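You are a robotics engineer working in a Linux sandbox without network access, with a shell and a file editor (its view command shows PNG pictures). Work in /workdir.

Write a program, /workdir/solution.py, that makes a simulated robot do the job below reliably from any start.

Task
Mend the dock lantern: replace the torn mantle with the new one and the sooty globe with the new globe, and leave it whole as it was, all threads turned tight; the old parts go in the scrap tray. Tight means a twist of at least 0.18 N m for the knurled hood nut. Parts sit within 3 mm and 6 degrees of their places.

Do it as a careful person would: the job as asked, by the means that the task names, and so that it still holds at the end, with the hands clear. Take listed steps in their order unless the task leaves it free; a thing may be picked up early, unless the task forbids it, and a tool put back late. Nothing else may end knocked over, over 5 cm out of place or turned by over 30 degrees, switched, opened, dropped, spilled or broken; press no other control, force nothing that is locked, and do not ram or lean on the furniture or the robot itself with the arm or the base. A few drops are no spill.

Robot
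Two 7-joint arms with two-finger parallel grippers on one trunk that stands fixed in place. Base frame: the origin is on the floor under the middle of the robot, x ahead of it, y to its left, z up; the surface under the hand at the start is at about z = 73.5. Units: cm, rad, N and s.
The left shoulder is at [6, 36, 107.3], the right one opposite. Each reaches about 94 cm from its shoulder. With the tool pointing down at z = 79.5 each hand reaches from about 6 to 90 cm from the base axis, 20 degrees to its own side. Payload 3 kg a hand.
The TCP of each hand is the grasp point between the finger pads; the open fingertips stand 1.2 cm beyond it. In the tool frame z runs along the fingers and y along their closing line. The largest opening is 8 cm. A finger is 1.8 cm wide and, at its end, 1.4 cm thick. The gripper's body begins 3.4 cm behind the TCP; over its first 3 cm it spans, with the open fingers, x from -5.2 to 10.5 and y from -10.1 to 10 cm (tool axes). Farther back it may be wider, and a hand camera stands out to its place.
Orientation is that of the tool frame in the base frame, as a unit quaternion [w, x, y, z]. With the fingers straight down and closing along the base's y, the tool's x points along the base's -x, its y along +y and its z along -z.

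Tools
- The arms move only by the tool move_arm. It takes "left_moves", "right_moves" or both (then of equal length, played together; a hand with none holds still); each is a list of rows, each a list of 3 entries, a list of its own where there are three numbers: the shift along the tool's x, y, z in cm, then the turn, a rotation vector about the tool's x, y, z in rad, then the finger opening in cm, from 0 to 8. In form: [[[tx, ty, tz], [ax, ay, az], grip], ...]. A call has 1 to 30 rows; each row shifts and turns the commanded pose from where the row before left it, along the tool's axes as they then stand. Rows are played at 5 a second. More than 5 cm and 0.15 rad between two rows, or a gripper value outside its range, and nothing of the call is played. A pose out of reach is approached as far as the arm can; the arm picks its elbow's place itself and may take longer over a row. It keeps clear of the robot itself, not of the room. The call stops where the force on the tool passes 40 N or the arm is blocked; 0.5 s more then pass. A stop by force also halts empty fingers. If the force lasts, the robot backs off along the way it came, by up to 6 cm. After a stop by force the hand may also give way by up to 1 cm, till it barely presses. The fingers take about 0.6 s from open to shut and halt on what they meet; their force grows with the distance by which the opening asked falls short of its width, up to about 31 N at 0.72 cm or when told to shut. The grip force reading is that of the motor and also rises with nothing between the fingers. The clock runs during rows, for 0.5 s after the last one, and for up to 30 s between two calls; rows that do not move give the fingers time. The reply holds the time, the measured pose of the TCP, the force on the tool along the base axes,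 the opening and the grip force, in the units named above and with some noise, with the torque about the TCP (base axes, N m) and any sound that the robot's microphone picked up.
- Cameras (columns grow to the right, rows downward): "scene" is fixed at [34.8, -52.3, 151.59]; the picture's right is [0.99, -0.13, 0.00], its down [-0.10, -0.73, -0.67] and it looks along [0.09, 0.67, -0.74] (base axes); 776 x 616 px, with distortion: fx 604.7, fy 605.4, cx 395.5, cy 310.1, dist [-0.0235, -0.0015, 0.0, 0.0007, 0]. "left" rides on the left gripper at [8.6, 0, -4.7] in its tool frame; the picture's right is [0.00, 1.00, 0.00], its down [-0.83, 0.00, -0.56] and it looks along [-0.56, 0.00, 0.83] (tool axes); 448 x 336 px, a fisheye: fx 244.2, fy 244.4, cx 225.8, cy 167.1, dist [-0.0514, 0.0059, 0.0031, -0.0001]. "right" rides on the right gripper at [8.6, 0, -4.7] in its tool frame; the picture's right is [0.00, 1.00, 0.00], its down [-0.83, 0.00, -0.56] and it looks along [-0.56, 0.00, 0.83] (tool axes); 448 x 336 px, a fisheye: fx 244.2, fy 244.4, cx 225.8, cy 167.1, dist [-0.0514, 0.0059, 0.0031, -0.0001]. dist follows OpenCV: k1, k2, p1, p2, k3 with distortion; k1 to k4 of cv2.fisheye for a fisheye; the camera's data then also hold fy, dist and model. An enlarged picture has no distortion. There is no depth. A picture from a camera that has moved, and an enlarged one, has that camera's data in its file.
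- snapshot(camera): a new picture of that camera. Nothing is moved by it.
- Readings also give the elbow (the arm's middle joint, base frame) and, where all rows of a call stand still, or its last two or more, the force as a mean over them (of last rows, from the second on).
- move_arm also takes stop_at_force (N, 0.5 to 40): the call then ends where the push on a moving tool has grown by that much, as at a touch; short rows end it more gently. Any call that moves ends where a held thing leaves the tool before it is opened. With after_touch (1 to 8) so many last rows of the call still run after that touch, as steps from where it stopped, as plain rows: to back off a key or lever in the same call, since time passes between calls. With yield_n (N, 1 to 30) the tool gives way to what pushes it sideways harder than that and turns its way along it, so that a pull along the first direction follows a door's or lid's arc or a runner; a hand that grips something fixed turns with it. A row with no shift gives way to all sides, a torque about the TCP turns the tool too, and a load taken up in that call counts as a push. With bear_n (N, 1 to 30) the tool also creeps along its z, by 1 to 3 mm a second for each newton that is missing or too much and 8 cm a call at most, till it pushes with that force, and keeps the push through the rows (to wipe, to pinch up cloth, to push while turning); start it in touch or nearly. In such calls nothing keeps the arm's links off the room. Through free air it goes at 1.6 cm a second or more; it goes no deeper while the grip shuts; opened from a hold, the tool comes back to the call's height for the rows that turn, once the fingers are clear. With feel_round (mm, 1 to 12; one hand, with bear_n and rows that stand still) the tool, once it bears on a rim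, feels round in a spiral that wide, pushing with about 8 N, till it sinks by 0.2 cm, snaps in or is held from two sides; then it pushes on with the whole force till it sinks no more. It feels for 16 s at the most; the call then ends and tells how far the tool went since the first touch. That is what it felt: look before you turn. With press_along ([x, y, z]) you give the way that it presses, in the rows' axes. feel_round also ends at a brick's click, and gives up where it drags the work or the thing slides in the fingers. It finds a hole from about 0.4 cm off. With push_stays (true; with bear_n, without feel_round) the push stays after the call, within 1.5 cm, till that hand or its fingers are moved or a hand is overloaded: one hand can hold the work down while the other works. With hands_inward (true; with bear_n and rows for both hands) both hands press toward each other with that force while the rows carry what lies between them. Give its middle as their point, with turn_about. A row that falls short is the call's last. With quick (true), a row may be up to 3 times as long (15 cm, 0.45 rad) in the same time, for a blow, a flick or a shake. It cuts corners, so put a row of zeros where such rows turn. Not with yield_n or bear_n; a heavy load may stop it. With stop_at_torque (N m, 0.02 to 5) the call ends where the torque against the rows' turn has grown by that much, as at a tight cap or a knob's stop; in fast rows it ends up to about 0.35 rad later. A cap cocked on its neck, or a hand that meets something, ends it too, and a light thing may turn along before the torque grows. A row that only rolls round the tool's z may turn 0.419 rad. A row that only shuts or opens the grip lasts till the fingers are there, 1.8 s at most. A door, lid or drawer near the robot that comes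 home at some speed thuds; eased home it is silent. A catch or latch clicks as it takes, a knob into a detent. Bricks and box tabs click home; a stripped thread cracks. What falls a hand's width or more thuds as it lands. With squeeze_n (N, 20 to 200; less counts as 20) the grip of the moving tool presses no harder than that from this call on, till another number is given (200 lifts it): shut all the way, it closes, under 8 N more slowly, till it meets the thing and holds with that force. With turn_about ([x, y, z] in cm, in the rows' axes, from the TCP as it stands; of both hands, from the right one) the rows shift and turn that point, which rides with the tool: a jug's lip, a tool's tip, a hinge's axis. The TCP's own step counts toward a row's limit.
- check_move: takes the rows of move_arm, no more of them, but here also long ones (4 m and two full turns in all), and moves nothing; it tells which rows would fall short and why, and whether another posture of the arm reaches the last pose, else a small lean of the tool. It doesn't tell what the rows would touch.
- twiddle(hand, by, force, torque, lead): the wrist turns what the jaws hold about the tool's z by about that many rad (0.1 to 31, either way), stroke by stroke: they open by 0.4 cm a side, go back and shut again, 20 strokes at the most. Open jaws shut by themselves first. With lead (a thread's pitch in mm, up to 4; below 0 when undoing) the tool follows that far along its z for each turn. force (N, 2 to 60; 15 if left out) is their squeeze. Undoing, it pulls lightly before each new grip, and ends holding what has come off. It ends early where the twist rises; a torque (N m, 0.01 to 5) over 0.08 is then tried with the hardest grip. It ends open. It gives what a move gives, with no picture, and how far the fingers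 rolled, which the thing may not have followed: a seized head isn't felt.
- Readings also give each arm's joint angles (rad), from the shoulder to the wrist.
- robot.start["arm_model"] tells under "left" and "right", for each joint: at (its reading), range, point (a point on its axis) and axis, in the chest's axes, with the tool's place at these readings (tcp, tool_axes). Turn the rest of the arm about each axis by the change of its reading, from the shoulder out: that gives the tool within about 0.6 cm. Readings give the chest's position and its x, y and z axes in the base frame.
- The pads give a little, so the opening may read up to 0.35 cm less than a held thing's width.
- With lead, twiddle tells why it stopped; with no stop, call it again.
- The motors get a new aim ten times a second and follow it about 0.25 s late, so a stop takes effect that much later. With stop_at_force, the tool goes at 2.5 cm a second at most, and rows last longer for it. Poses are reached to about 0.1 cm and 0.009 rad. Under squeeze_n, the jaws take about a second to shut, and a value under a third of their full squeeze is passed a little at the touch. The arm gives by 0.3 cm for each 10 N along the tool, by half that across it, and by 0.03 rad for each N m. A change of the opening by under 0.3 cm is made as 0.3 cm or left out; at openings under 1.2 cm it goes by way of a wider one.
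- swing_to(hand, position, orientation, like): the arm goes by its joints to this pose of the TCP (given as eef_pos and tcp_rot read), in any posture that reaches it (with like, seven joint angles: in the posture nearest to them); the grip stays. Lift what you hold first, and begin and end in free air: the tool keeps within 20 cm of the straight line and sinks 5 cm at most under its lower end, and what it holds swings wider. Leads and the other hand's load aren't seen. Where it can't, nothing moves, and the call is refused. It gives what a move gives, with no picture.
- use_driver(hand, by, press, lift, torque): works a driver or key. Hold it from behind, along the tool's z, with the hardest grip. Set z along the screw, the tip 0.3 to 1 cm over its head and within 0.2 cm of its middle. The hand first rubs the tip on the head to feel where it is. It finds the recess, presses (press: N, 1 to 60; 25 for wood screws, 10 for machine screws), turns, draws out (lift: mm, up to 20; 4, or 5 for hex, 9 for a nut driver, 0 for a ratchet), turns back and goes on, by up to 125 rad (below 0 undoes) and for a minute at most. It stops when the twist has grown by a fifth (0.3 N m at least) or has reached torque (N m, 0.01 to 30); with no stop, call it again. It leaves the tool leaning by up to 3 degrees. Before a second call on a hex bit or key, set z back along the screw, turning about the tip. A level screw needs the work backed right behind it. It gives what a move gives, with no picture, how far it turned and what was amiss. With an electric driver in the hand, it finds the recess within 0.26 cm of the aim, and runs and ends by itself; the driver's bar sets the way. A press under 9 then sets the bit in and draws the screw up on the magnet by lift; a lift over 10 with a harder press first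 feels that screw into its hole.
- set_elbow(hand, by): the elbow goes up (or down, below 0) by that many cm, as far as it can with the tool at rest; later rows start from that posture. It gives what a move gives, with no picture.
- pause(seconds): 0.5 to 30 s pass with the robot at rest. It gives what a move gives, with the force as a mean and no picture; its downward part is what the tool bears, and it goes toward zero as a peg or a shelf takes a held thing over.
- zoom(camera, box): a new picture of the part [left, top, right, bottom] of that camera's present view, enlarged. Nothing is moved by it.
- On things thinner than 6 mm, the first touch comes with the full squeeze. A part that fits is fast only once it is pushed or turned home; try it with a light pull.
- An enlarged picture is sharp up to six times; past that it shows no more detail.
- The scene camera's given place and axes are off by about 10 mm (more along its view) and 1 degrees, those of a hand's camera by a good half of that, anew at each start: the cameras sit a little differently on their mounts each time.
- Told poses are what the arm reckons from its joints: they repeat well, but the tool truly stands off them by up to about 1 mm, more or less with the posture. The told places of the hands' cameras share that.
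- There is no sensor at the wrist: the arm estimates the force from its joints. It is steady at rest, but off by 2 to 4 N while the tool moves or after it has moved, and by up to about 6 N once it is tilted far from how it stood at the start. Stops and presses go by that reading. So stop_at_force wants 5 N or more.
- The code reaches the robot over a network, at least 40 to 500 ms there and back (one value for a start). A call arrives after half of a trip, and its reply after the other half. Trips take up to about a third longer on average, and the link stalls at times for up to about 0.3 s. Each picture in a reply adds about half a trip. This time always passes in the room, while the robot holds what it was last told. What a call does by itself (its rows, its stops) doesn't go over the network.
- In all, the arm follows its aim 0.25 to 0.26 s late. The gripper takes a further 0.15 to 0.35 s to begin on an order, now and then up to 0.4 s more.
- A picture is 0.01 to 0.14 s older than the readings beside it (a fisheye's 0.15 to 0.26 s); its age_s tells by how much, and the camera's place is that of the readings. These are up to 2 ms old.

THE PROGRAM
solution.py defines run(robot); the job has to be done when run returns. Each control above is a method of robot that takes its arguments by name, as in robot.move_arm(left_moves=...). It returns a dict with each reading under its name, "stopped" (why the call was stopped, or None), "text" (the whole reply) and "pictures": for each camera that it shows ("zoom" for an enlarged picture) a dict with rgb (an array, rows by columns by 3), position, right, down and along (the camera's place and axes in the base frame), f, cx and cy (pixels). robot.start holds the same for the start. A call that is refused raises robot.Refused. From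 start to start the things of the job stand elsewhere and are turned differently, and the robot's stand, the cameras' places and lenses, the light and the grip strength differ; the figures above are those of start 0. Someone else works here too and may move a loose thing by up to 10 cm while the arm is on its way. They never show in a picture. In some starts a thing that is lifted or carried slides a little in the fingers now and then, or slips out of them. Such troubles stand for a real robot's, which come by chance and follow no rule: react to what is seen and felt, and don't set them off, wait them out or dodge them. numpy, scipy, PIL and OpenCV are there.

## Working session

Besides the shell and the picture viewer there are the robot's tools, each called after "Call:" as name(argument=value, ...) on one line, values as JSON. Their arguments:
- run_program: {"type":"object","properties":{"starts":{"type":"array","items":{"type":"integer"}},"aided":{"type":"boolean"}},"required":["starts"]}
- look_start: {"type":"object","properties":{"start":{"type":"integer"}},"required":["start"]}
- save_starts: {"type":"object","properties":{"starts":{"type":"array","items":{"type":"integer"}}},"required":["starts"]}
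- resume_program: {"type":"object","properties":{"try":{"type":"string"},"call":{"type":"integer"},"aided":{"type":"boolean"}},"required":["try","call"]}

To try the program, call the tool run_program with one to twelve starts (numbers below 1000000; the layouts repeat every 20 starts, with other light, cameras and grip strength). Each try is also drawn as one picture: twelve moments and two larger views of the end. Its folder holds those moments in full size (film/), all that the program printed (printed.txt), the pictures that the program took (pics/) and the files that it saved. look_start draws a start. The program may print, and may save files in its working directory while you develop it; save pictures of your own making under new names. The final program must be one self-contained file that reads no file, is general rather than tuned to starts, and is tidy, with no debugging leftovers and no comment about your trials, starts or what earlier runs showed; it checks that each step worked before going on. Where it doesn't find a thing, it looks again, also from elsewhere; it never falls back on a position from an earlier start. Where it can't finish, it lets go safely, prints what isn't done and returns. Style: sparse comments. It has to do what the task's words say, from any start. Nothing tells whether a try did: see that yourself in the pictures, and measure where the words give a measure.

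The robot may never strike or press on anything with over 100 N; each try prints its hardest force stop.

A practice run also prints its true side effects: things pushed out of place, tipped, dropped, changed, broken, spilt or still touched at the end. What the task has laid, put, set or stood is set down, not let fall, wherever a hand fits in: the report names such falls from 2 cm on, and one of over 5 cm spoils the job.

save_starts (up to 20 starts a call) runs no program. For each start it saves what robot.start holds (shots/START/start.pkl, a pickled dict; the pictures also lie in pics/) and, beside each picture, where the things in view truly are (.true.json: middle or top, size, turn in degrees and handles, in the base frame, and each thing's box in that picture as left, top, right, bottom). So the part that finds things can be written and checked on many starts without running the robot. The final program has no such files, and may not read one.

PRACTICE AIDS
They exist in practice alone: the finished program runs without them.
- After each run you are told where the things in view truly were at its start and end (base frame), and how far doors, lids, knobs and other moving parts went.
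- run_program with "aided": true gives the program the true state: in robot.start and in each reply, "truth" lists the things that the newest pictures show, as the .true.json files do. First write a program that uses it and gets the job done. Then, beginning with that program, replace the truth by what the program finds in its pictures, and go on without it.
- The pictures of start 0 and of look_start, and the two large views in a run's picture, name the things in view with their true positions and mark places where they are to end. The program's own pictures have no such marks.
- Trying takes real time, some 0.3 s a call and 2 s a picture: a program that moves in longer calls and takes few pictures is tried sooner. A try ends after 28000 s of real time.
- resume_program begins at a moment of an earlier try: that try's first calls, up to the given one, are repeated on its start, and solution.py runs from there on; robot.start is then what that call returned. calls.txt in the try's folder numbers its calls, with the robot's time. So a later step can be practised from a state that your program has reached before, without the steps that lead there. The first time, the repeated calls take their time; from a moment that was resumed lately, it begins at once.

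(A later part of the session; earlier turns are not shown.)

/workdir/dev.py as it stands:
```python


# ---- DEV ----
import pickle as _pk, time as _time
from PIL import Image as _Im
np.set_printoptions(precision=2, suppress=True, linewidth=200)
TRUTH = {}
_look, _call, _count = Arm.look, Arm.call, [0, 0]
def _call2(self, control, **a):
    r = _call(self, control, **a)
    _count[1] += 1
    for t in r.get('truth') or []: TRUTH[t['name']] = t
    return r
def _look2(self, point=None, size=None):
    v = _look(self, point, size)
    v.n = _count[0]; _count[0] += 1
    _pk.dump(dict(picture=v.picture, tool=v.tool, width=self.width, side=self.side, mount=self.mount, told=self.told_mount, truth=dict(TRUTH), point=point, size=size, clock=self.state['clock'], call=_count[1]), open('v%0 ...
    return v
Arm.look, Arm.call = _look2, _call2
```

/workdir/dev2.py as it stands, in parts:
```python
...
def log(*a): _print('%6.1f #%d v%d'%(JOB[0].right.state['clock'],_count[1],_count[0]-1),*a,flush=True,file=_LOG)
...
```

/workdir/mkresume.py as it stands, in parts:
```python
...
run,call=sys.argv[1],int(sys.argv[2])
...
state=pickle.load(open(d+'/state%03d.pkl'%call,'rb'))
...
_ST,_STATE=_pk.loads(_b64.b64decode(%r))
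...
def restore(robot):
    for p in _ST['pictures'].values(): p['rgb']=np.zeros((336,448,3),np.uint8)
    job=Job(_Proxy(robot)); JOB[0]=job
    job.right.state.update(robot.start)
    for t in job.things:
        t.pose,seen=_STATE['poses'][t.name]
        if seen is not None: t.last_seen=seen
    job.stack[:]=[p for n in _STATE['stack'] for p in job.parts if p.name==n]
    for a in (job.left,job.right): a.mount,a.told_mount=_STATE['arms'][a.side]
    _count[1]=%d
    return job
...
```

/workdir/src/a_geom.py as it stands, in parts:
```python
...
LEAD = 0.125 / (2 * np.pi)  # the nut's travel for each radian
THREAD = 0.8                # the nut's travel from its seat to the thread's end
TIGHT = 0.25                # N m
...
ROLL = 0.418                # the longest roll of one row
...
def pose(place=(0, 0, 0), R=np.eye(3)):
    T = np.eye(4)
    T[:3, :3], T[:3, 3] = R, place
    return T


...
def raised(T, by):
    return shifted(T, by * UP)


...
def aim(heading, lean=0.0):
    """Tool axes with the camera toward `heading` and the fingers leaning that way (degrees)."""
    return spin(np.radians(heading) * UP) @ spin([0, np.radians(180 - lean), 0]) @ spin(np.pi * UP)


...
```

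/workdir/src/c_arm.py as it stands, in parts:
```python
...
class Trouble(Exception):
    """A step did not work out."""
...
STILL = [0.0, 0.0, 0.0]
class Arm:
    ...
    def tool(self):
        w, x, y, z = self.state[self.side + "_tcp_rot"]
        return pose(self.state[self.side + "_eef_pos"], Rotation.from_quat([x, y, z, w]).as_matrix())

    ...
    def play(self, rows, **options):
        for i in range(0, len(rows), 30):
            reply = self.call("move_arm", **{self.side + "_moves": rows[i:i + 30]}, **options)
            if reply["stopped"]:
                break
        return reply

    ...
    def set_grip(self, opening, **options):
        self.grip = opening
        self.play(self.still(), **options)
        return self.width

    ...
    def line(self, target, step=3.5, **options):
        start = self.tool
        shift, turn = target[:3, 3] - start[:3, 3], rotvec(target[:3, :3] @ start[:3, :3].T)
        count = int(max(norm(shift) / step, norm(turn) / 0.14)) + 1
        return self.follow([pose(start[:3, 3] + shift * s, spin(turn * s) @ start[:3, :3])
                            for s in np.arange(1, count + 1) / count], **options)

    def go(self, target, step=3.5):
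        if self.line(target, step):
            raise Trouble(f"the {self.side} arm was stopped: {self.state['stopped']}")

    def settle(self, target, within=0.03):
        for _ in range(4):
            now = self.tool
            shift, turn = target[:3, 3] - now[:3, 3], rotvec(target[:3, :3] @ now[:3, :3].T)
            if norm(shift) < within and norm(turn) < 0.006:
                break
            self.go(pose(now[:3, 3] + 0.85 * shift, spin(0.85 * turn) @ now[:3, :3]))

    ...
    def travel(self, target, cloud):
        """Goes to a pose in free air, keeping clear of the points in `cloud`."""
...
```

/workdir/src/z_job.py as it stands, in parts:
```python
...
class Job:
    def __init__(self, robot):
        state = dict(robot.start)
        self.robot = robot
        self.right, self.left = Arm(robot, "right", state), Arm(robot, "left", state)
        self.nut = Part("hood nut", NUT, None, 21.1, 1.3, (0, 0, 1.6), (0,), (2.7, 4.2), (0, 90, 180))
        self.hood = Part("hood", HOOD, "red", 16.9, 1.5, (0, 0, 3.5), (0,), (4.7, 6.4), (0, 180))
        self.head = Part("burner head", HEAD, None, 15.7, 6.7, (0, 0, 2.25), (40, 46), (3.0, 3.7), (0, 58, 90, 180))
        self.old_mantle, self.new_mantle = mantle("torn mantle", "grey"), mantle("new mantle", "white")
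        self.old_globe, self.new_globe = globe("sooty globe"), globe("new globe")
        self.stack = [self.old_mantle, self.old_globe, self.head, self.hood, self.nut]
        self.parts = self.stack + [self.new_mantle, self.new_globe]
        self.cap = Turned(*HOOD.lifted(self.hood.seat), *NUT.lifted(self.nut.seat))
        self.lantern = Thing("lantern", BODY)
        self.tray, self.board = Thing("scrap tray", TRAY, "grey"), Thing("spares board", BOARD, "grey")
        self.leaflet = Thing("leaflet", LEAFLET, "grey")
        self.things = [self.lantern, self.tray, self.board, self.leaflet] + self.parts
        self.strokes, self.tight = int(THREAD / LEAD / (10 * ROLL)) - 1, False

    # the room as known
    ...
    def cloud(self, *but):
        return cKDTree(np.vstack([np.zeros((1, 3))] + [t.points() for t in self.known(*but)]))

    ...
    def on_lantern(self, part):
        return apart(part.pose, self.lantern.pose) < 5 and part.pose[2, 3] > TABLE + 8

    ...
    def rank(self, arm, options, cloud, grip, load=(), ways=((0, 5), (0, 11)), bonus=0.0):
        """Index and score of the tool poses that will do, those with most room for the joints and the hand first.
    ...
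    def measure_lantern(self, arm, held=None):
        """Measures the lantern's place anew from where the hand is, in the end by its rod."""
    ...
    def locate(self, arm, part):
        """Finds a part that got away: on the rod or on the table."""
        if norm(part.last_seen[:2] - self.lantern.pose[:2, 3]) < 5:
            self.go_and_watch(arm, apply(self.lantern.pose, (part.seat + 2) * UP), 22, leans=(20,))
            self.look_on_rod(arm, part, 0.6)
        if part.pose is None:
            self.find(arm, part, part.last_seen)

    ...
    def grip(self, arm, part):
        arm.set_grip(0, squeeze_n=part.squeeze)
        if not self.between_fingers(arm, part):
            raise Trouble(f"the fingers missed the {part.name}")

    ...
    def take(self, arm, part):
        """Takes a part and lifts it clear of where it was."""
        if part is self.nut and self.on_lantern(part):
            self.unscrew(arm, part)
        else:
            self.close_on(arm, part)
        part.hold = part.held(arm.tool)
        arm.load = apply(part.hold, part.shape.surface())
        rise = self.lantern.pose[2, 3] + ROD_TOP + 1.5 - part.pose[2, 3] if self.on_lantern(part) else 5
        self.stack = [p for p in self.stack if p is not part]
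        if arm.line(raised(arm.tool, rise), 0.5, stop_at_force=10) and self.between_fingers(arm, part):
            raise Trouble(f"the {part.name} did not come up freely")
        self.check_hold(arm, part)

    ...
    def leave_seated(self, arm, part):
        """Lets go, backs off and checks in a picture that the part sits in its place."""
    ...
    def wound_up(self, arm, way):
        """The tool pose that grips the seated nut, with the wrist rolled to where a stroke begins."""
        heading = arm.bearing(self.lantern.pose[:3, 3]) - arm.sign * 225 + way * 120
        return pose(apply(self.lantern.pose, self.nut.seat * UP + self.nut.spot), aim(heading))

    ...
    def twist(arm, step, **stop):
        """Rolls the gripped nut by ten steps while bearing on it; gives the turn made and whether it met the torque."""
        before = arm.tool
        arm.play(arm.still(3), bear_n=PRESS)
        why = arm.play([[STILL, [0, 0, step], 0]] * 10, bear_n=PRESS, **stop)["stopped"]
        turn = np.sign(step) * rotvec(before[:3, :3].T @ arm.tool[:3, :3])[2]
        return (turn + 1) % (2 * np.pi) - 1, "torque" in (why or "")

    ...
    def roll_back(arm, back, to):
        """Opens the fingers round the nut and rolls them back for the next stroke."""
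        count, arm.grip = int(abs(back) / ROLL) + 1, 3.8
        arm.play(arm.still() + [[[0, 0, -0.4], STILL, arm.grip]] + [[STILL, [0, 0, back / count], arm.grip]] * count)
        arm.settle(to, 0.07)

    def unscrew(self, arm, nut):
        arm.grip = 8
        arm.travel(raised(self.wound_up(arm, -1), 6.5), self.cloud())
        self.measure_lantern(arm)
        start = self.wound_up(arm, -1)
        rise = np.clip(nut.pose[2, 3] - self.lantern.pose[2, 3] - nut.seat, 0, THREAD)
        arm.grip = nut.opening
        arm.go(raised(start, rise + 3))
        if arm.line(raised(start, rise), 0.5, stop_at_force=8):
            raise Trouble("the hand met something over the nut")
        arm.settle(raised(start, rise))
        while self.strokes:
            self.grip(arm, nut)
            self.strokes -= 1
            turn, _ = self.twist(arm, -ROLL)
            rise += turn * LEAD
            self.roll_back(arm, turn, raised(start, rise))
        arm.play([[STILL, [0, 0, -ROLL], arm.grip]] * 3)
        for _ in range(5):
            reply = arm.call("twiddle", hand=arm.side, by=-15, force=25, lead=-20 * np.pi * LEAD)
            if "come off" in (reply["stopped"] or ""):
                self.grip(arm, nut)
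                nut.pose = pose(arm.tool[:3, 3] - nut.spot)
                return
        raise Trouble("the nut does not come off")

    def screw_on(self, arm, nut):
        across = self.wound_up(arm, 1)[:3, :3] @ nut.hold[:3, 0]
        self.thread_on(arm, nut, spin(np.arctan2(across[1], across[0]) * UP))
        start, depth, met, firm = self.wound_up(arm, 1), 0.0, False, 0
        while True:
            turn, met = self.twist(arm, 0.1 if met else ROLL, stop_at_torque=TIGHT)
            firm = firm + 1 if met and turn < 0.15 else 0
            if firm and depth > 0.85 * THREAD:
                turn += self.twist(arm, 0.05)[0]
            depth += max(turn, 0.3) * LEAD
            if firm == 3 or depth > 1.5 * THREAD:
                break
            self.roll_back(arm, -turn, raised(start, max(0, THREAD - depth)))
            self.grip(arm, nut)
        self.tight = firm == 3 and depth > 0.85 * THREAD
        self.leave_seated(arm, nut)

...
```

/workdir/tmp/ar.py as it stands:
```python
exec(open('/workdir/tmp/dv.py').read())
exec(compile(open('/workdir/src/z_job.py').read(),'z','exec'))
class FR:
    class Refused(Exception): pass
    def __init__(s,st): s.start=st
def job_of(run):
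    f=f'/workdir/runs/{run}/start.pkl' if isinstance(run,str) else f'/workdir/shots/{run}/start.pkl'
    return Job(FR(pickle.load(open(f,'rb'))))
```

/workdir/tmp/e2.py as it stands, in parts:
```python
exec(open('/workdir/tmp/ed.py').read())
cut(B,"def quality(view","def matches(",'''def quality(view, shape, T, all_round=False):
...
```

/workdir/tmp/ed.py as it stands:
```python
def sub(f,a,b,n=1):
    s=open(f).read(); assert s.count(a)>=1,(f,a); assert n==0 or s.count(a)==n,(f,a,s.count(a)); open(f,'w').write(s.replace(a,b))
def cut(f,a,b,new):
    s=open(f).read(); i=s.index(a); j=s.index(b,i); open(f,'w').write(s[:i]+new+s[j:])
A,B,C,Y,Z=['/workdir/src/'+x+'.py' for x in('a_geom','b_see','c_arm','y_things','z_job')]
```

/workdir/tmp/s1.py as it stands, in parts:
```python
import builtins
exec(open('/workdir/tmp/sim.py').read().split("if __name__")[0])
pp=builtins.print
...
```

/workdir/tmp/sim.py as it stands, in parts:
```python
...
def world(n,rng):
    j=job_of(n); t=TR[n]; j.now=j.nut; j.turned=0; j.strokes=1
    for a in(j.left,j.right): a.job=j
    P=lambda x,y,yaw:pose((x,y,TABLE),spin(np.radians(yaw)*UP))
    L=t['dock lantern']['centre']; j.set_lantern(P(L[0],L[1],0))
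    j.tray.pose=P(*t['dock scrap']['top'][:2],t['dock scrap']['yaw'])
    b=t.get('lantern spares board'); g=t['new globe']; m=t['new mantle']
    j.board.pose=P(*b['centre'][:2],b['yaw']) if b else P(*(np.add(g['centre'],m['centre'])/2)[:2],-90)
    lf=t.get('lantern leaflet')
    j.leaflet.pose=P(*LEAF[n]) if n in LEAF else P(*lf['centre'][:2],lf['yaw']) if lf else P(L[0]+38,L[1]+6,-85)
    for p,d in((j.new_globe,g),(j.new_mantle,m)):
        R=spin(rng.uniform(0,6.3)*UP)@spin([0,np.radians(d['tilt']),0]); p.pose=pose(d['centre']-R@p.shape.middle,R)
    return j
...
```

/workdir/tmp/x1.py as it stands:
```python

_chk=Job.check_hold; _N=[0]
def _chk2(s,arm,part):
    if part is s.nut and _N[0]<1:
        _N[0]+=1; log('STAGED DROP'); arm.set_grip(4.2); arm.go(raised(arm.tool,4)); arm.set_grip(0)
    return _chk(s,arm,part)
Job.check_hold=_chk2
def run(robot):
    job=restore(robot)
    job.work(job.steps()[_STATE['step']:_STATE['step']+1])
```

Call:
resume_program(try="019_start0", call=108, aided=true)

```text
start 0: the program ran to its end; ended at 249 s after 32 calls; force stops 0; side effects: dock nut is still touched; picture: runs/020_start0/film.png
truly, at the start (base frame, cm): dock lantern middle [40.2, 14.7, 84.7], turned -100.0 degrees; new mantle middle [55.0, 41.9, 77.2], turned 49.0 degrees; new globe middle [45.4, 39.6, 78.4], turned 39.0 degrees; lantern hood middle [40.2, 14.6, 92.5], turned -100.0 degrees; knurled hood nut middle [40.2, 14.6, 95.7], turned -100.0 degrees; sooty globe middle [40.2, 14.6, 87.2], turned -100.0 degrees; dock scrap top [48.5, -11.6, 73.9], turned -65.0 degrees; lantern spares board middle [51.3, 38.0, 74.9], turned -78.0 degrees; lantern leaflet middle [81.4, 17.6, 86.8], turned -84.0 degrees
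truly, at the end (base frame, cm): dock lantern middle [40.2, 14.7, 84.7], turned -100.0 degrees; new mantle middle [55.0, 41.9, 77.2], turned 49.0 degrees; new globe middle [45.4, 39.6, 78.4], turned 39.0 degrees; lantern hood middle [40.2, 14.7, 92.5], turned -100.0 degrees; knurled hood nut middle [40.3, 14.7, 97.3], turned -90.0 degrees; sooty globe middle [40.2, 14.7, 87.2], turned -100.0 degrees; dock scrap top [48.5, -11.6, 73.9], turned -65.0 degrees; lantern spares board middle [51.3, 38.0, 74.9], turned -78.0 degrees; scrap tray middle [48.5, -11.6, 75.0], turned -65.0 degrees; lantern leaflet middle [81.4, 17.6, 86.8], turned -84.0 degrees
```

```bash
cd /workdir && cat runs/020_start0/log.txt | cut -c1-230
```

```text
 226.4 #39 v-1 over [ 40.34  14.67 102.82] nut [40.2, 14.7, 96.5] 64.0 0 lantern [40.2, 14.7, 84.7] -100.0 [0.0, -0.1, -0.6] [0.05, 0.1, -0.02] [ 0.58  0.25  0.42  1.89 -0.12  1.03  1.39] 8.0
 226.4 #40 v0   lantern moved [0.04 0.   0.  ] [ 0.57  0.57 -0.  ] q0.57
 233.6 #46 v0 down [40.24 14.7  96.95] nut [40.2, 14.7, 96.5] 64.0 0 lantern [40.2, 14.7, 84.7] -100.0 [-1.5, -0.4, -1.7] [-0.02, -0.19, -0.12] [ 0.6   0.32  0.4   1.94 -0.16  0.9   1.41] 4.2
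 235.6 #48 v0 gripped [40.27 14.68 96.94] nut [40.2, 14.7, 96.5] 64.0 0 lantern [40.2, 14.7, 84.7] -100.0 [-1.5, -0.5, -1.3] [-0.02, -0.23, -0.09] [ 0.59  0.33  0.41  1.94 -0.15  0.91  1.41] 2.72
 237.0 #49 v0     touch [40.27 14.69 96.96] [-1.7, 0.2, -0.7] ): the force on the tool changed by as muc
 237.0 #50 v0 pull True [40.27 14.69 96.96] nut [40.2, 14.7, 96.5] 64.0 0 lantern [40.2, 14.7, 84.7] -100.0 [-1.7, 0.2, -0.7] [-0.06, -0.23, -0.14] [ 0.59  0.33  0.41  1.94 -0.15  0.91  1.41] 2.72
 238.3 #52 v0 turn [40.28 14.67 96.94] nut [40.2, 14.6, 96.5] 98.0 0 lantern [40.2, 14.7, 84.7] -100.0 [-0.9, 1.5, 1.0] [-0.1, -0.17, -0.04] [ 0.53  0.34  0.48  1.94 -0.19  0.92  0.83] 2.72
 239.6 #54 v0 turn [40.23 14.7  96.95] nut [40.2, 14.7, 96.5] 133.0 0 lantern [40.2, 14.7, 84.7] -100.0 [-0.2, 1.9, -1.1] [-0.1, -0.06, 0.01] [ 0.45  0.35  0.56  1.94 -0.22  0.92  0.25] 2.72
 240.8 #56 v0 turn [40.22 14.71 96.95] nut [40.2, 14.6, 96.5] 167.0 1 lantern [40.2, 14.7, 84.7] -100.0 [-0.9, -0.1, -0.6] [-0.09, -0.05, -0.03] [ 0.38  0.37  0.65  1.94 -0.27  0.93 -0.32] 2.72
 242.1 #58 v0 turn [40.25 14.7  96.95] nut [40.2, 14.6, 96.5] -158.0 1 lantern [40.2, 14.7, 84.7] -100.0 [0.1, 0.8, -0.8] [0.03, -0.13, 0.02] [ 0.29  0.39  0.74  1.93 -0.32  0.94 -0.89] 2.72
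 243.4 #60 v0 turn [40.25 14.68 96.96] nut [40.3, 14.7, 96.5] -124.0 1 lantern [40.2, 14.7, 84.7] -100.0 [-1.4, 1.7, -0.2] [-0.03, 0.02, -0.05] [ 0.21  0.43  0.83  1.93 -0.38  0.95 -1.45] 2.72
 244.7 #62 v0 turn [40.24 14.68 96.96] nut [40.3, 14.7, 96.5] -90.0 1 lantern [40.2, 14.7, 84.7] -100.0 [-1.3, 0.6, -1.3] [0.0, -0.2, -0.03] [ 0.11  0.48  0.96  1.92 -0.47  0.98 -2.  ] 2.72
 246.2 #64 v0 pull False [40.25 14.66 97.21] nut [40.3, 14.7, 96.7] -90.0 1 lantern [40.2, 14.7, 84.7] -100.0 [-1.1, 0.6, -1.7] [0.04, -0.14, -0.05] [ 0.1   0.48  0.96  1.92 -0.46  0.98 -1.99] 2.72
 247.7 #66 v0 pull False [40.23 14.69 97.49] nut [40.3, 14.7, 97.0] -90.0 1 lantern [40.2, 14.7, 84.7] -100.0 [-1.4, 0.6, -2.4] [0.03, -0.15, 0.0] [ 0.1   0.48  0.96  1.92 -0.46  0.98 -2.  ] 2.72
 249.1 #68 v0 pull False [40.23 14.66 97.8 ] nut [40.3, 14.7, 97.3] -90.0 1 lantern [40.2, 14.7, 84.7] -100.0 [-1.5, 0.8, -1.8] [0.01, -0.14, 0.09] [ 0.1   0.47  0.96  1.92 -0.45  0.99 -2.  ] 2.72
```

```bash
cd /workdir && cat > tmp/x2.py <<'E'

def st(job,arm,tag):
    arm.call('snapshot',camera='right'); n,l=TRUTH['knurled hood nut'],TRUTH['dock lantern']
    log(tag,arm.tool[:3,3],'nut',n['centre'],n['yaw'],n.get('tilt'),'lantern',l['centre'],l['yaw'],arm.state['right_contact_force'],arm.joints,arm.width)
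def run(robot):
    job=restore(robot); arm=job.right; nut=job.nut; job.stack.remove(nut)
    arm.grip=8
    arm.travel(raised(job.wound_up(arm,-1),6.5),job.cloud())
    job.measure_lantern(arm); start=job.wound_up(arm,-1); arm.grip=4.2
    arm.go(raised(start,3)); arm.line(raised(start,RISE),.5); arm.settle(raised(start,RISE))
    arm.play([[STILL, [0, 0, -ROLL], arm.grip]] * 3); st(job,arm,'down')
    for i in range(6):
        r=arm.call("twiddle", hand=arm.side, by=-1.5, force=25, lead=-20 * np.pi * LEAD); st(job,arm,'tw')
        if 'come off' in (r['stopped'] or ''): break
RISE=.29
E
python mkresume.py 018_start0 36 tmp/x2.py
```

```text
ok
```

Call:
resume_program(try="019_start0", call=108, aided=true)

```text
start 0: the program ran to its end; ended at 332 s after 23 calls; force stops 0; side effects: none; picture: runs/021_start0/film.png
truly, at the start (base frame, cm): dock lantern middle [40.2, 14.7, 84.7], turned -100.0 degrees; new mantle middle [55.0, 41.9, 77.2], turned 49.0 degrees; new globe middle [45.4, 39.6, 78.4], turned 39.0 degrees; lantern hood middle [40.2, 14.6, 92.5], turned -100.0 degrees; knurled hood nut middle [40.2, 14.6, 95.7], turned -100.0 degrees; sooty globe middle [40.2, 14.6, 87.2], turned -100.0 degrees; dock scrap top [48.5, -11.6, 73.9], turned -65.0 degrees; lantern spares board middle [51.3, 38.0, 74.9], turned -78.0 degrees; lantern leaflet middle [81.4, 17.6, 86.8], turned -84.0 degrees
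truly, at the end (base frame, cm): dock lantern middle [40.2, 14.6, 84.7], turned -20.0 degrees; new mantle middle [55.0, 41.9, 77.2], turned 49.0 degrees; new globe middle [45.4, 39.6, 78.4], turned 39.0 degrees; lantern hood middle [40.3, 14.6, 92.5], turned -21.0 degrees; knurled hood nut middle [40.3, 14.6, 96.5], turned 130.0 degrees; sooty globe middle [40.3, 14.6, 87.2], turned -21.0 degrees; dock scrap top [48.5, -11.6, 73.9], turned -65.0 degrees; lantern spares board middle [51.3, 38.0, 74.9], turned -78.0 degrees; scrap tray middle [48.5, -11.6, 75.0], turned -65.0 degrees; lantern leaflet middle [81.4, 17.6, 86.8], turned -84.0 degrees
```

```bash
cd /workdir && cat runs/021_start0/log.txt | cut -c1-230
```

```text
 226.4 #39 v0   lantern moved [0.04 0.04 0.  ] [0.57 0.57 0.01] q0.57
 235.9 #47 v0 down [40.22 14.73 96.45] nut [40.2, 14.7, 96.5] 64.0 0 lantern [40.2, 14.7, 84.7] -100.0 [0.9, 1.8, -0.4] [ 0.45  0.36  0.57  1.94 -0.24  0.91  0.21] 4.2
 251.4 #48 v0     twiddle  [40.33 14.69 96.45] -1.501 None
 251.4 #49 v0 tw [40.33 14.69 96.45] nut [40.3, 14.7, 96.5] 86.0 0 lantern [40.3, 14.7, 84.7] -80.0 [0.6, 0.6, 0.0] [ 0.3   0.4   0.73  1.94 -0.33  0.93 -1.21] 4.2
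 266.8 #50 v0     twiddle  [40.23 14.56 96.59] -1.501 None
 266.8 #51 v0 tw [40.23 14.56 96.59] nut [40.3, 14.6, 96.5] 146.0 0 lantern [40.2, 14.6, 84.7] -20.0 [0.1, 0.2, -1.2] [ 0.11  0.48  0.95  1.94 -0.48  0.96 -2.59] 4.28
 281.6 #52 v0     twiddle  [40.25 14.51 96.59] -1.501 None
 281.6 #53 v0 tw [40.25 14.51 96.59] nut [40.3, 14.6, 96.5] -128.0 0 lantern [40.2, 14.6, 84.7] -20.0 [-1.2, 1.0, 0.1] [ 0.05  0.53  1.02  1.93 -0.55  0.99 -3.  ] 4.18
 295.9 #54 v0     twiddle  [40.27 14.53 96.58] -1.501 None
 295.9 #55 v0 tw [40.27 14.53 96.58] nut [40.3, 14.6, 96.5] -42.0 0 lantern [40.2, 14.6, 84.7] -20.0 [-0.9, 1.4, 0.7] [-0.    0.58  1.1   1.93 -0.62  1.01 -3.41] 4.18
 317.5 #56 v0     twiddle  [40.22 14.53 96.61] -1.501 None
 317.5 #57 v0 tw [40.22 14.53 96.61] nut [40.3, 14.6, 96.5] 44.0 0 lantern [40.2, 14.6, 84.7] -20.0 [-0.5, 0.7, 0.5] [ 0.07  0.51  1.    1.94 -0.53  0.97 -2.88] 4.18
 332.0 #58 v0     twiddle  [40.28 14.61 96.63] -1.501 None
 332.0 #59 v0 tw [40.28 14.61 96.63] nut [40.3, 14.6, 96.5] 130.0 0 lantern [40.2, 14.6, 84.7] -20.0 [-0.2, 0.7, 0.3] [ 0.02  0.56  1.07  1.92 -0.6   1.   -3.29] 4.18
```

```bash
cd /workdir && sed -i 's/^RISE=.29/RISE=.8/; s/by=-1.5/by=-15/' tmp/x2.py && python mkresume.py 018_start0 36 tmp/x2.py
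```

```text
ok
```

Call:
resume_program(try="019_start0", call=108, aided=true)

```text
start 0: the program ran to its end; ended at 337 s after 13 calls; force stops 0; side effects: dock nut is still touched; picture: runs/022_start0/film.png
truly, at the start (base frame, cm): dock lantern middle [40.2, 14.7, 84.7], turned -100.0 degrees; new mantle middle [55.0, 41.9, 77.2], turned 49.0 degrees; new globe middle [45.4, 39.6, 78.4], turned 39.0 degrees; lantern hood middle [40.2, 14.6, 92.5], turned -100.0 degrees; knurled hood nut middle [40.2, 14.6, 95.7], turned -100.0 degrees; sooty globe middle [40.2, 14.6, 87.2], turned -100.0 degrees; dock scrap top [48.5, -11.6, 73.9], turned -65.0 degrees; lantern spares board middle [51.3, 38.0, 74.9], turned -78.0 degrees; lantern leaflet middle [81.4, 17.6, 86.8], turned -84.0 degrees
truly, at the end (base frame, cm): dock lantern middle [40.6, 14.5, 84.7], turned -86.0 degrees; new mantle middle [55.0, 41.9, 77.2], turned 49.0 degrees; new globe middle [45.4, 39.6, 78.4], turned 39.0 degrees; lantern hood middle [40.6, 14.5, 92.5], turned -89.0 degrees; knurled hood nut middle [40.6, 14.5, 97.0], turned -113.0 degrees; sooty globe middle [40.5, 14.4, 87.2], turned -93.0 degrees; dock scrap top [48.5, -11.6, 73.9], turned -65.0 degrees; lantern spares board middle [51.3, 38.0, 74.9], turned -78.0 degrees; scrap tray middle [48.5, -11.6, 75.0], turned -65.0 degrees; lantern leaflet middle [81.4, 17.6, 86.8], turned -84.0 degrees
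```

```bash
cd /workdir && cat $(ls -d runs/* | tail -1)/log.txt | cut -c1-230
```

```text
 226.4 #39 v0   lantern moved [0.04 0.04 0.  ] [0.57 0.57 0.01] q0.57
 233.6 #45 v0 down [40.18 14.83 96.98] nut [40.2, 14.7, 96.5] 64.0 0 lantern [40.2, 14.7, 84.7] -100.0 [-0.7, 0.4, -0.4] [ 0.45  0.35  0.57  1.93 -0.24  0.93  0.21] 4.2
 297.2 #46 v0     twiddle  [40.34 14.35 97.13] -8.046 None
 297.2 #47 v0 tw [40.34 14.35 97.13] nut [40.7, 14.1, 96.5] -15.0 0 lantern [40.7, 14.1, 84.7] 180.0 [-1.9, 1.6, 1.1] [ 0.27  0.39  0.76  1.94 -0.34  0.94 -1.46] 4.16
 336.4 #48 v0     twiddle  [40.57 14.65 97.63] -5.271 it has come off its thread and is still held
 336.4 #49 v0 tw [40.57 14.65 97.63] nut [40.6, 14.5, 97.0] -113.0 1 lantern [40.6, 14.5, 84.7] -86.0 [-1.5, 1.4, 0.1] [ 0.01  0.56  1.09  1.9  -0.59  1.04 -3.4 ] 2.72
```

```bash
cd /workdir && cat > tmp/x2.py <<'E'

def st(job,arm,tag):
    arm.call('snapshot',camera='right'); n,l=TRUTH['knurled hood nut'],TRUTH['dock lantern']
    log(tag,arm.tool[:3,3],'nut',n['centre'],n['yaw'],n.get('tilt'),'lantern',l['centre'],l['yaw'],arm.state['right_contact_force'],arm.width)
def run(robot):
    job=restore(robot); arm=job.right; nut=job.nut; job.stack.remove(nut)
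    arm.grip=8
    arm.travel(raised(job.wound_up(arm,-1),6.5),job.cloud())
    job.measure_lantern(arm); start=job.wound_up(arm,-1); arm.grip=4.2
    arm.go(raised(start,3)); arm.line(raised(start,.8),.5); arm.settle(raised(start,.8))
    for k in range(6):
        job.grip(arm,nut); z=arm.tool[2,3]
        turn,_=job.twist(arm,-ROLL); st(job,arm,'stroke')
        r=arm.line(raised(arm.tool,start[2,3]+.8+.5-arm.tool[2,3]),.12,stop_at_force=20); st(job,arm,'pull %s'%r)
        arm.go(raised(arm.tool,start[2,3]+.8-arm.tool[2,3]),.3)
        job.roll_back(arm,turn,raised(start,.8)); st(job,arm,'back')
    arm.play([[STILL, [0, 0, -ROLL], arm.grip]] * 3)
    r=arm.call("twiddle", hand=arm.side, by=-15, force=25, lead=-20 * np.pi * LEAD); st(job,arm,'tw')
E
python mkresume.py 018_start0 36 tmp/x2.py
```

```text
ok
```

Call:
resume_program(try="019_start0", call=108, aided=true)

```text
start 0: the program ran to its end; ended at 357 s after 84 calls; force stops 0; side effects: dock nut is still touched; picture: runs/023_start0/film.png
truly, at the start (base frame, cm): dock lantern middle [40.2, 14.7, 84.7], turned -100.0 degrees; new mantle middle [55.0, 41.9, 77.2], turned 49.0 degrees; new globe middle [45.4, 39.6, 78.4], turned 39.0 degrees; lantern hood middle [40.2, 14.6, 92.5], turned -100.0 degrees; knurled hood nut middle [40.2, 14.6, 95.7], turned -100.0 degrees; sooty globe middle [40.2, 14.6, 87.2], turned -100.0 degrees; dock scrap top [48.5, -11.6, 73.9], turned -65.0 degrees; lantern spares board middle [51.3, 38.0, 74.9], turned -78.0 degrees; lantern leaflet middle [81.4, 17.6, 86.8], turned -84.0 degrees
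truly, at the end (base frame, cm): dock lantern middle [40.1, 14.8, 84.7], turned 59.0 degrees; new mantle middle [55.0, 41.9, 77.2], turned 49.0 degrees; new globe middle [45.4, 39.6, 78.4], turned 39.0 degrees; lantern hood middle [40.2, 14.9, 92.5], turned 48.0 degrees; knurled hood nut middle [40.1, 14.9, 96.9], turned -135.0 degrees; sooty globe middle [40.2, 14.9, 87.2], turned 15.0 degrees; dock scrap top [48.5, -11.6, 73.9], turned -65.0 degrees; lantern spares board middle [51.3, 38.0, 74.9], turned -78.0 degrees; scrap tray middle [48.5, -11.6, 75.0], turned -65.0 degrees; lantern leaflet middle [81.4, 17.6, 86.8], turned -84.0 degrees
```

```bash
cd /workdir && grep -v 'twist' $(ls -d runs/* | tail -1)/log.txt | cut -c1-200
```

```text
 226.5 #39 v0   lantern moved [-0.    0.02 -0.  ] [0.57 0.57 0.01] q0.57
 241.1 #49 v0 stroke [40.23 14.73 96.05] nut [40.2, 14.7, 96.5] 173.0 0 lantern [40.2, 14.7, 84.7] 7.0 [-4.3, -1.9, 11.1] 2.72
 244.6 #51 v0 pull False [40.2  14.66 97.  ] nut [40.2, 14.6, 97.4] 174.0 0 lantern [40.1, 14.7, 84.7] 8.0 [-1.8, 0.3, -1.0] 2.72
 251.2 #56 v0 back [40.14 14.71 96.96] nut [40.2, 14.7, 96.5] 175.0 0 lantern [40.1, 14.7, 84.7] 8.0 [0.4, 1.4, 0.5] 3.82
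 257.4 #60 v0 stroke [40.16 14.85 96.13] nut [40.0, 14.7, 96.5] -118.0 0 lantern [40.0, 14.6, 84.7] 74.0 [0.4, 2.6, 6.2] 2.76
 260.9 #62 v0 pull False [40.2  14.73 97.01] nut [40.0, 14.6, 97.4] -118.0 0 lantern [39.9, 14.6, 84.7] 75.0 [0.2, 0.9, 0.1] 2.76
 268.5 #68 v0 back [40.16 14.74 96.98] nut [39.9, 14.7, 96.5] -118.0 0 lantern [39.9, 14.6, 84.7] 75.0 [-1.8, -0.4, -1.3] 3.76
 274.7 #72 v0 stroke [40.23 14.79 96.38] nut [40.4, 14.9, 96.5] 42.0 0 lantern [40.4, 15.0, 84.7] -124.0 [-1.8, -0.8, 11.1] 2.76
 277.8 #74 v0 pull False [40.21 14.76 96.95] nut [40.4, 14.9, 97.0] 43.0 0 lantern [40.4, 15.0, 84.7] -124.0 [-2.4, -0.6, 0.1] 2.76
 286.5 #81 v0 back [40.16 14.73 96.98] nut [40.3, 14.9, 96.5] 42.0 0 lantern [40.4, 15.0, 84.7] -124.0 [-0.6, 0.1, -0.8] 3.76
 292.9 #85 v0 stroke [40.21 14.84 96.42] nut [40.4, 15.0, 96.5] 171.0 0 lantern [40.4, 15.0, 84.7] 6.0 [-1.4, -2.1, 14.2] 2.7
 295.7 #87 v0 pull False [40.15 14.73 96.88] nut [40.4, 14.9, 96.9] 172.0 0 lantern [40.3, 15.0, 84.7] 7.0 [-1.4, 1.1, 0.1] 2.68
 304.6 #94 v0 back [40.2  14.74 96.96] nut [40.4, 15.0, 96.5] 172.0 0 lantern [40.3, 15.0, 84.7] 7.0 [0.0, -0.5, -1.8] 3.78
 311.0 #98 v0 stroke [40.2  14.78 96.19] nut [40.0, 14.6, 96.5] -99.0 0 lantern [40.0, 14.6, 84.7] 96.0 [-2.3, 0.7, 11.2] 2.74
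 314.2 #100 v0 pull False [40.16 14.74 96.96] nut [40.0, 14.6, 97.2] -98.0 0 lantern [40.0, 14.5, 84.7] 96.0 [-1.0, 1.1, 0.4] 2.74
 319.8 #104 v0 back [40.2  14.72 97.01] nut [40.0, 14.6, 96.5] -98.0 0 lantern [40.0, 14.5, 84.7] 96.0 [-0.8, 0.6, 0.8] 3.84
 326.0 #108 v0 stroke [40.23 14.85 96.41] nut [40.2, 14.8, 96.5] 40.0 0 lantern [40.2, 14.9, 84.7] -126.0 [-3.0, 0.1, 11.4] 2.76
 328.9 #110 v0 pull False [40.15 14.79 96.81] nut [40.1, 14.8, 96.9] 40.0 0 lantern [40.2, 14.8, 84.7] -125.0 [-0.1, 1.0, -0.2] 2.76
 337.9 #117 v0 back [40.19 14.79 97.  ] nut [40.1, 14.8, 96.5] 40.0 0 lantern [40.2, 14.8, 84.7] -125.0 [-2.0, 0.5, 0.8] 3.76
 356.4 #119 v0     twiddle  [40.11 14.83 97.46] -3.857 it has come off its thread and is still held
 356.4 #120 v0 tw [40.11 14.83 97.46] nut [40.1, 14.9, 96.9] -135.0 0 lantern [40.1, 14.8, 84.7] 59.0 [0.0, 0.5, 0.6] 2.66
```

```bash
cd /workdir && cat > tmp/e3.py <<'E'
exec(open('/workdir/tmp/ed.py').read())
sub(Z,"        self.strokes, self.tight = int(THREAD / LEAD / (10 * ROLL)) - 1, False\n","        self.depth, self.tight = THREAD, False  # of the nut on its thread\n")
sub(Z,"        if part is self.nut and self.on_lantern(part):\n","        if part is self.nut and self.depth:\n")
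sub(Z,"22, leans=(20,))","21, leans=(0,))")
cut(Z,"        start = self.wound_up(arm, -1)\n","        arm.play([[STILL, [0, 0, -ROLL], arm.grip]] * 3)",'''        start, self.depth = raised(self.wound_up(arm, -1), THREAD), min(self.depth, THREAD)
        arm.grip = nut.opening
        arm.go(raised(start, 2.5))
        if arm.line(raised(start, -self.depth), 0.5, stop_at_force=8):
            raise Trouble("the hand met something over the nut")
        arm.settle(raised(start, -self.depth))
        while self.depth > 0.2:
            self.grip(arm, nut)
            turn, _ = self.twist(arm, -ROLL)
            self.depth -= max(turn, 1) * LEAD
            self.roll_back(arm, turn, raised(start, -self.depth))
''')
sub(Z,'''                self.grip(arm, nut)
                nut.pose = pose(arm.tool[:3, 3] - nut.spot)
                return
''','''                self.depth, nut.pose = 0, pose(arm.tool[:3, 3] - nut.spot)
                self.stack = [p for p in self.stack if p is not nut]
                self.grip(arm, nut)
                return
''')
cut(Z,"        start, depth, met, firm =","        self.leave_seated(arm, nut)",'''        start, met, firm = self.wound_up(arm, 1), False, 0
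        while True:
            turn, met = self.twist(arm, 0.1 if met else ROLL, stop_at_torque=TIGHT)
            firm = firm + 1 if met and turn < 0.15 else 0
            if firm and self.depth > 0.85 * THREAD:
                turn += self.twist(arm, 0.05)[0]
            self.depth += max(turn, 0.3) * LEAD
            if firm == 3 or self.depth > 1.5 * THREAD:
                break
            self.roll_back(arm, -turn, raised(start, max(0, THREAD - self.depth)))
            self.grip(arm, nut)
        self.tight = firm == 3 and self.depth > 0.85 * THREAD
''')
sub('/workdir/mkresume.py',"    _count[1]=%d","    job.depth=THREAD*(_STATE['step']<2)\n    _count[1]=%d")
sub('/workdir/tmp/sim.py',"; j.strokes=1","; j.depth=.25")
E
python tmp/e3.py && python mkresume.py 018_start0 36 tmp/x1.py
```

```text
ok
```

Call:
resume_program(try="018_start0", call=36, aided=true)

```text
start 0: the program ran to its end; ended at 255 s after 97 calls; force stops 0; side effects: none; picture: runs/024_start0/film.png
truly, at the start (base frame, cm): dock lantern middle [40.2, 14.7, 84.7], turned -100.0 degrees; new mantle middle [55.0, 41.9, 77.2], turned 49.0 degrees; new globe middle [45.4, 39.6, 78.4], turned 39.0 degrees; lantern hood middle [40.2, 14.6, 92.5], turned -100.0 degrees; knurled hood nut middle [40.2, 14.6, 95.7], turned -100.0 degrees; sooty globe middle [40.2, 14.6, 87.2], turned -100.0 degrees; dock scrap top [48.5, -11.6, 73.9], turned -65.0 degrees; lantern spares board middle [51.3, 38.0, 74.9], turned -78.0 degrees; lantern leaflet middle [81.4, 17.6, 86.8], turned -84.0 degrees
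truly, at the end (base frame, cm): dock lantern middle [40.2, 14.6, 84.7], turned -100.0 degrees; new mantle middle [55.0, 41.9, 77.2], turned 49.0 degrees; new globe middle [45.4, 39.6, 78.4], turned 39.0 degrees; lantern hood middle [40.2, 14.6, 92.5], turned -100.0 degrees; knurled hood nut middle [60.2, 2.5, 74.6], turned 44.0 degrees; sooty globe middle [40.2, 14.6, 87.2], turned -100.0 degrees; dock scrap top [48.5, -11.6, 73.9], turned -65.0 degrees; scrap tray middle [48.5, -11.6, 75.0], turned -65.0 degrees; lantern leaflet middle [81.4, 17.6, 86.8], turned -84.0 degrees; lantern spares board middle [51.3, 38.0, 74.9], turned -78.0 degrees
214 Trying again, as the hood nut slipped out.
237 Trying again, as the hood nut did not come up freely.
254 The lantern is mended.
```

```bash
cd /workdir && grep -v 'twist' $(ls -d runs/* | tail -1)/log.txt | cut -c1-200
```

```text
  71.0 #36 v-1 MOVE hood nut park
  73.5 #38 v0   lantern moved [-0.02 -0.03  0.  ] [0.82 0.82] q0.82
 208.3 #102 v0     twiddle  [40.24 14.71 97.46] -6.981 it has come off its thread and is still held
 210.8 #104 v0 STAGED DROP
 214.5 #107 v0 !! Trying again, as the hood nut slipped out.
 216.1 #108 v0  let go hood nut [ 40.21  14.76 102.47] tilt 0.0 ERR [0.01 0.06 5.97] (true tilt 0) hd 93 lean 0 [ 0.01  0.44  1.09  1.86 -0.43  1.1  -3.5 ]
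 221.5 #111 v1  on rod hood nut False [40.24 14.73 96.41] tilt 1.0 ERR [ 0.04  0.03 -0.09] (true tilt 0) [0.8 0.8 0.6] q0.80
 223.3 #113 v2   inspect hood nut [40.26 14.68 96.45] tilt 0.0 ERR [ 0.06 -0.02 -0.05] (true tilt 0) q0.79
 226.9 #116 v3   inspect hood nut [40.29 14.66 96.48] tilt 0.0 ERR [ 0.09 -0.04 -0.02] (true tilt 0) q0.80
 236.1 #123 v3  closed hood nut 2.66 30.7 hd 20 lean 0 [ 0.21  0.43  0.84  1.93 -0.39  0.96 -2.26]
 237.3 #124 v3     touch [40.24 14.63 97.  ] [-0.8, 1.4, -0.3] ): the force on the tool changed by as muc
 237.3 #124 v3 !! Trying again, as the hood nut did not come up freely.
 245.6 #127 v4   hold hood nut w 2.66 d [-0.03  0.03  0.01] [-0.02  1.15  0.  ] q0.73  1.2 ERR [ 0.1  -0.05  0.03] (true tilt 0)
 250.0 #129 v4     touch [60.29  2.57 75.13] [-0.2, 0.1, 0.4] d): the force on the tool changed by as mu
 251.2 #130 v4  let go hood nut [60.36  2.53 74.64] tilt 0.2 ERR [0.16 0.03 0.04] (true tilt 0) hd 0 lean 1 [ 0.19  0.93  0.48  1.65 -0.58  0.73 -2.19]
 254.3 #133 v5   inspect hood nut [60.24  2.54 74.59] tilt 0.0 ERR [ 0.04  0.04 -0.01] (true tilt 0) q0.72
 254.3 #133 v5 !! The lantern is mended.
```

```bash
cd /workdir && cat > tmp/x3.py <<'E'

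_chk=Job.check_hold
def _chk2(s,arm,part):
    if PLAN.get(part.name):
        off,h,lean=PLAN[part.name].pop(0); log('STAGED DROP',part.name)
        place=s.lantern.pose[:3,3]+[*off,h]
        opts=[pose(place,aim(hd,lean)) for hd in range(0,360,20)]
        arm.travel(opts[s.rank(arm,opts,s.cloud(),4,arm.load)[0][0]],s.cloud())
        arm.set_grip(6,squeeze_n=200); arm.go(raised(arm.tool,2)); arm.set_grip(0)
    return _chk(s,arm,part)
Job.check_hold=_chk2
E
(cat tmp/x3.py; echo "PLAN={'burner head':[((6,-13),9,-35)],'hood nut':[((12,-6),10,62)]}") > tmp/x.py; python mkresume.py 018_start0 283 tmp/x.py
```

```text
ok
```

Call:
resume_program(try="018_start0", call=283, aided=true)

```text
start 0: the program ran to its end; ended at 821 s after 198 calls; force stops 3, the hardest at 57 N; side effects: dock scrap was pushed out of place; picture: runs/025_start0/film.png
truly, at the start (base frame, cm): dock lantern middle [40.2, 14.7, 84.7], turned -100.0 degrees; new mantle middle [55.0, 41.9, 77.2], turned 49.0 degrees; new globe middle [45.4, 39.6, 78.4], turned 39.0 degrees; lantern hood middle [40.2, 14.6, 92.5], turned -100.0 degrees; knurled hood nut middle [40.2, 14.6, 95.7], turned -100.0 degrees; sooty globe middle [40.2, 14.6, 87.2], turned -100.0 degrees; dock scrap top [48.5, -11.6, 73.9], turned -65.0 degrees; lantern spares board middle [51.3, 38.0, 74.9], turned -78.0 degrees; lantern leaflet middle [81.4, 17.6, 86.8], turned -84.0 degrees
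truly, at the end (base frame, cm): dock lantern middle [50.8, -10.7, 84.7], turned -15.0 degrees; new mantle middle [40.1, 14.8, 76.3], turned 9.0 degrees; new globe middle [40.5, 15.4, 77.5], turned 31.0 degrees; burner head middle [68.1, -12.3, 74.6], turned 54.0 degrees; lantern hood middle [63.0, 13.9, 75.6], turned -150.0 degrees; knurled hood nut middle [60.3, 2.4, 74.6], turned -29.0 degrees; torn mantle middle [50.8, -10.7, 86.0], turned 21.0 degrees; sooty globe middle [52.7, -29.1, 77.9], turned -150.0 degrees; dock scrap top [52.5, -26.6, 73.9], turned -77.0 degrees; lantern spares board middle [51.3, 38.0, 74.9], turned -78.0 degrees
503 Trying again, as the right arm was stopped: stopped in row 15 (right hand): the force on the tool passed its limit at 57 N (the readings are from after the stop); the commanded pose is now the measure
539 Trying again, as the right arm was stopped: stopped in row 2 (right hand): the force on the tool passed its limit at 40 N (the readings are from after the stop); the commanded pose is now the measured
593 Trying again, as the lantern is not seen where it was.
636 Trying again, as the lantern is not seen where it was.
675 Trying again, as the lantern is not seen where it was.
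712 Trying again, as the lantern is not seen where it was.
755 Trying again, as the lantern is not seen where it was.
797 Trying again, as the lantern is not seen where it was.
802 Stopped, as the burner head could not be moved. Not done: putting the burner head back; putting the hood back; screwing the nut on; making sure that the nut is tight.
```

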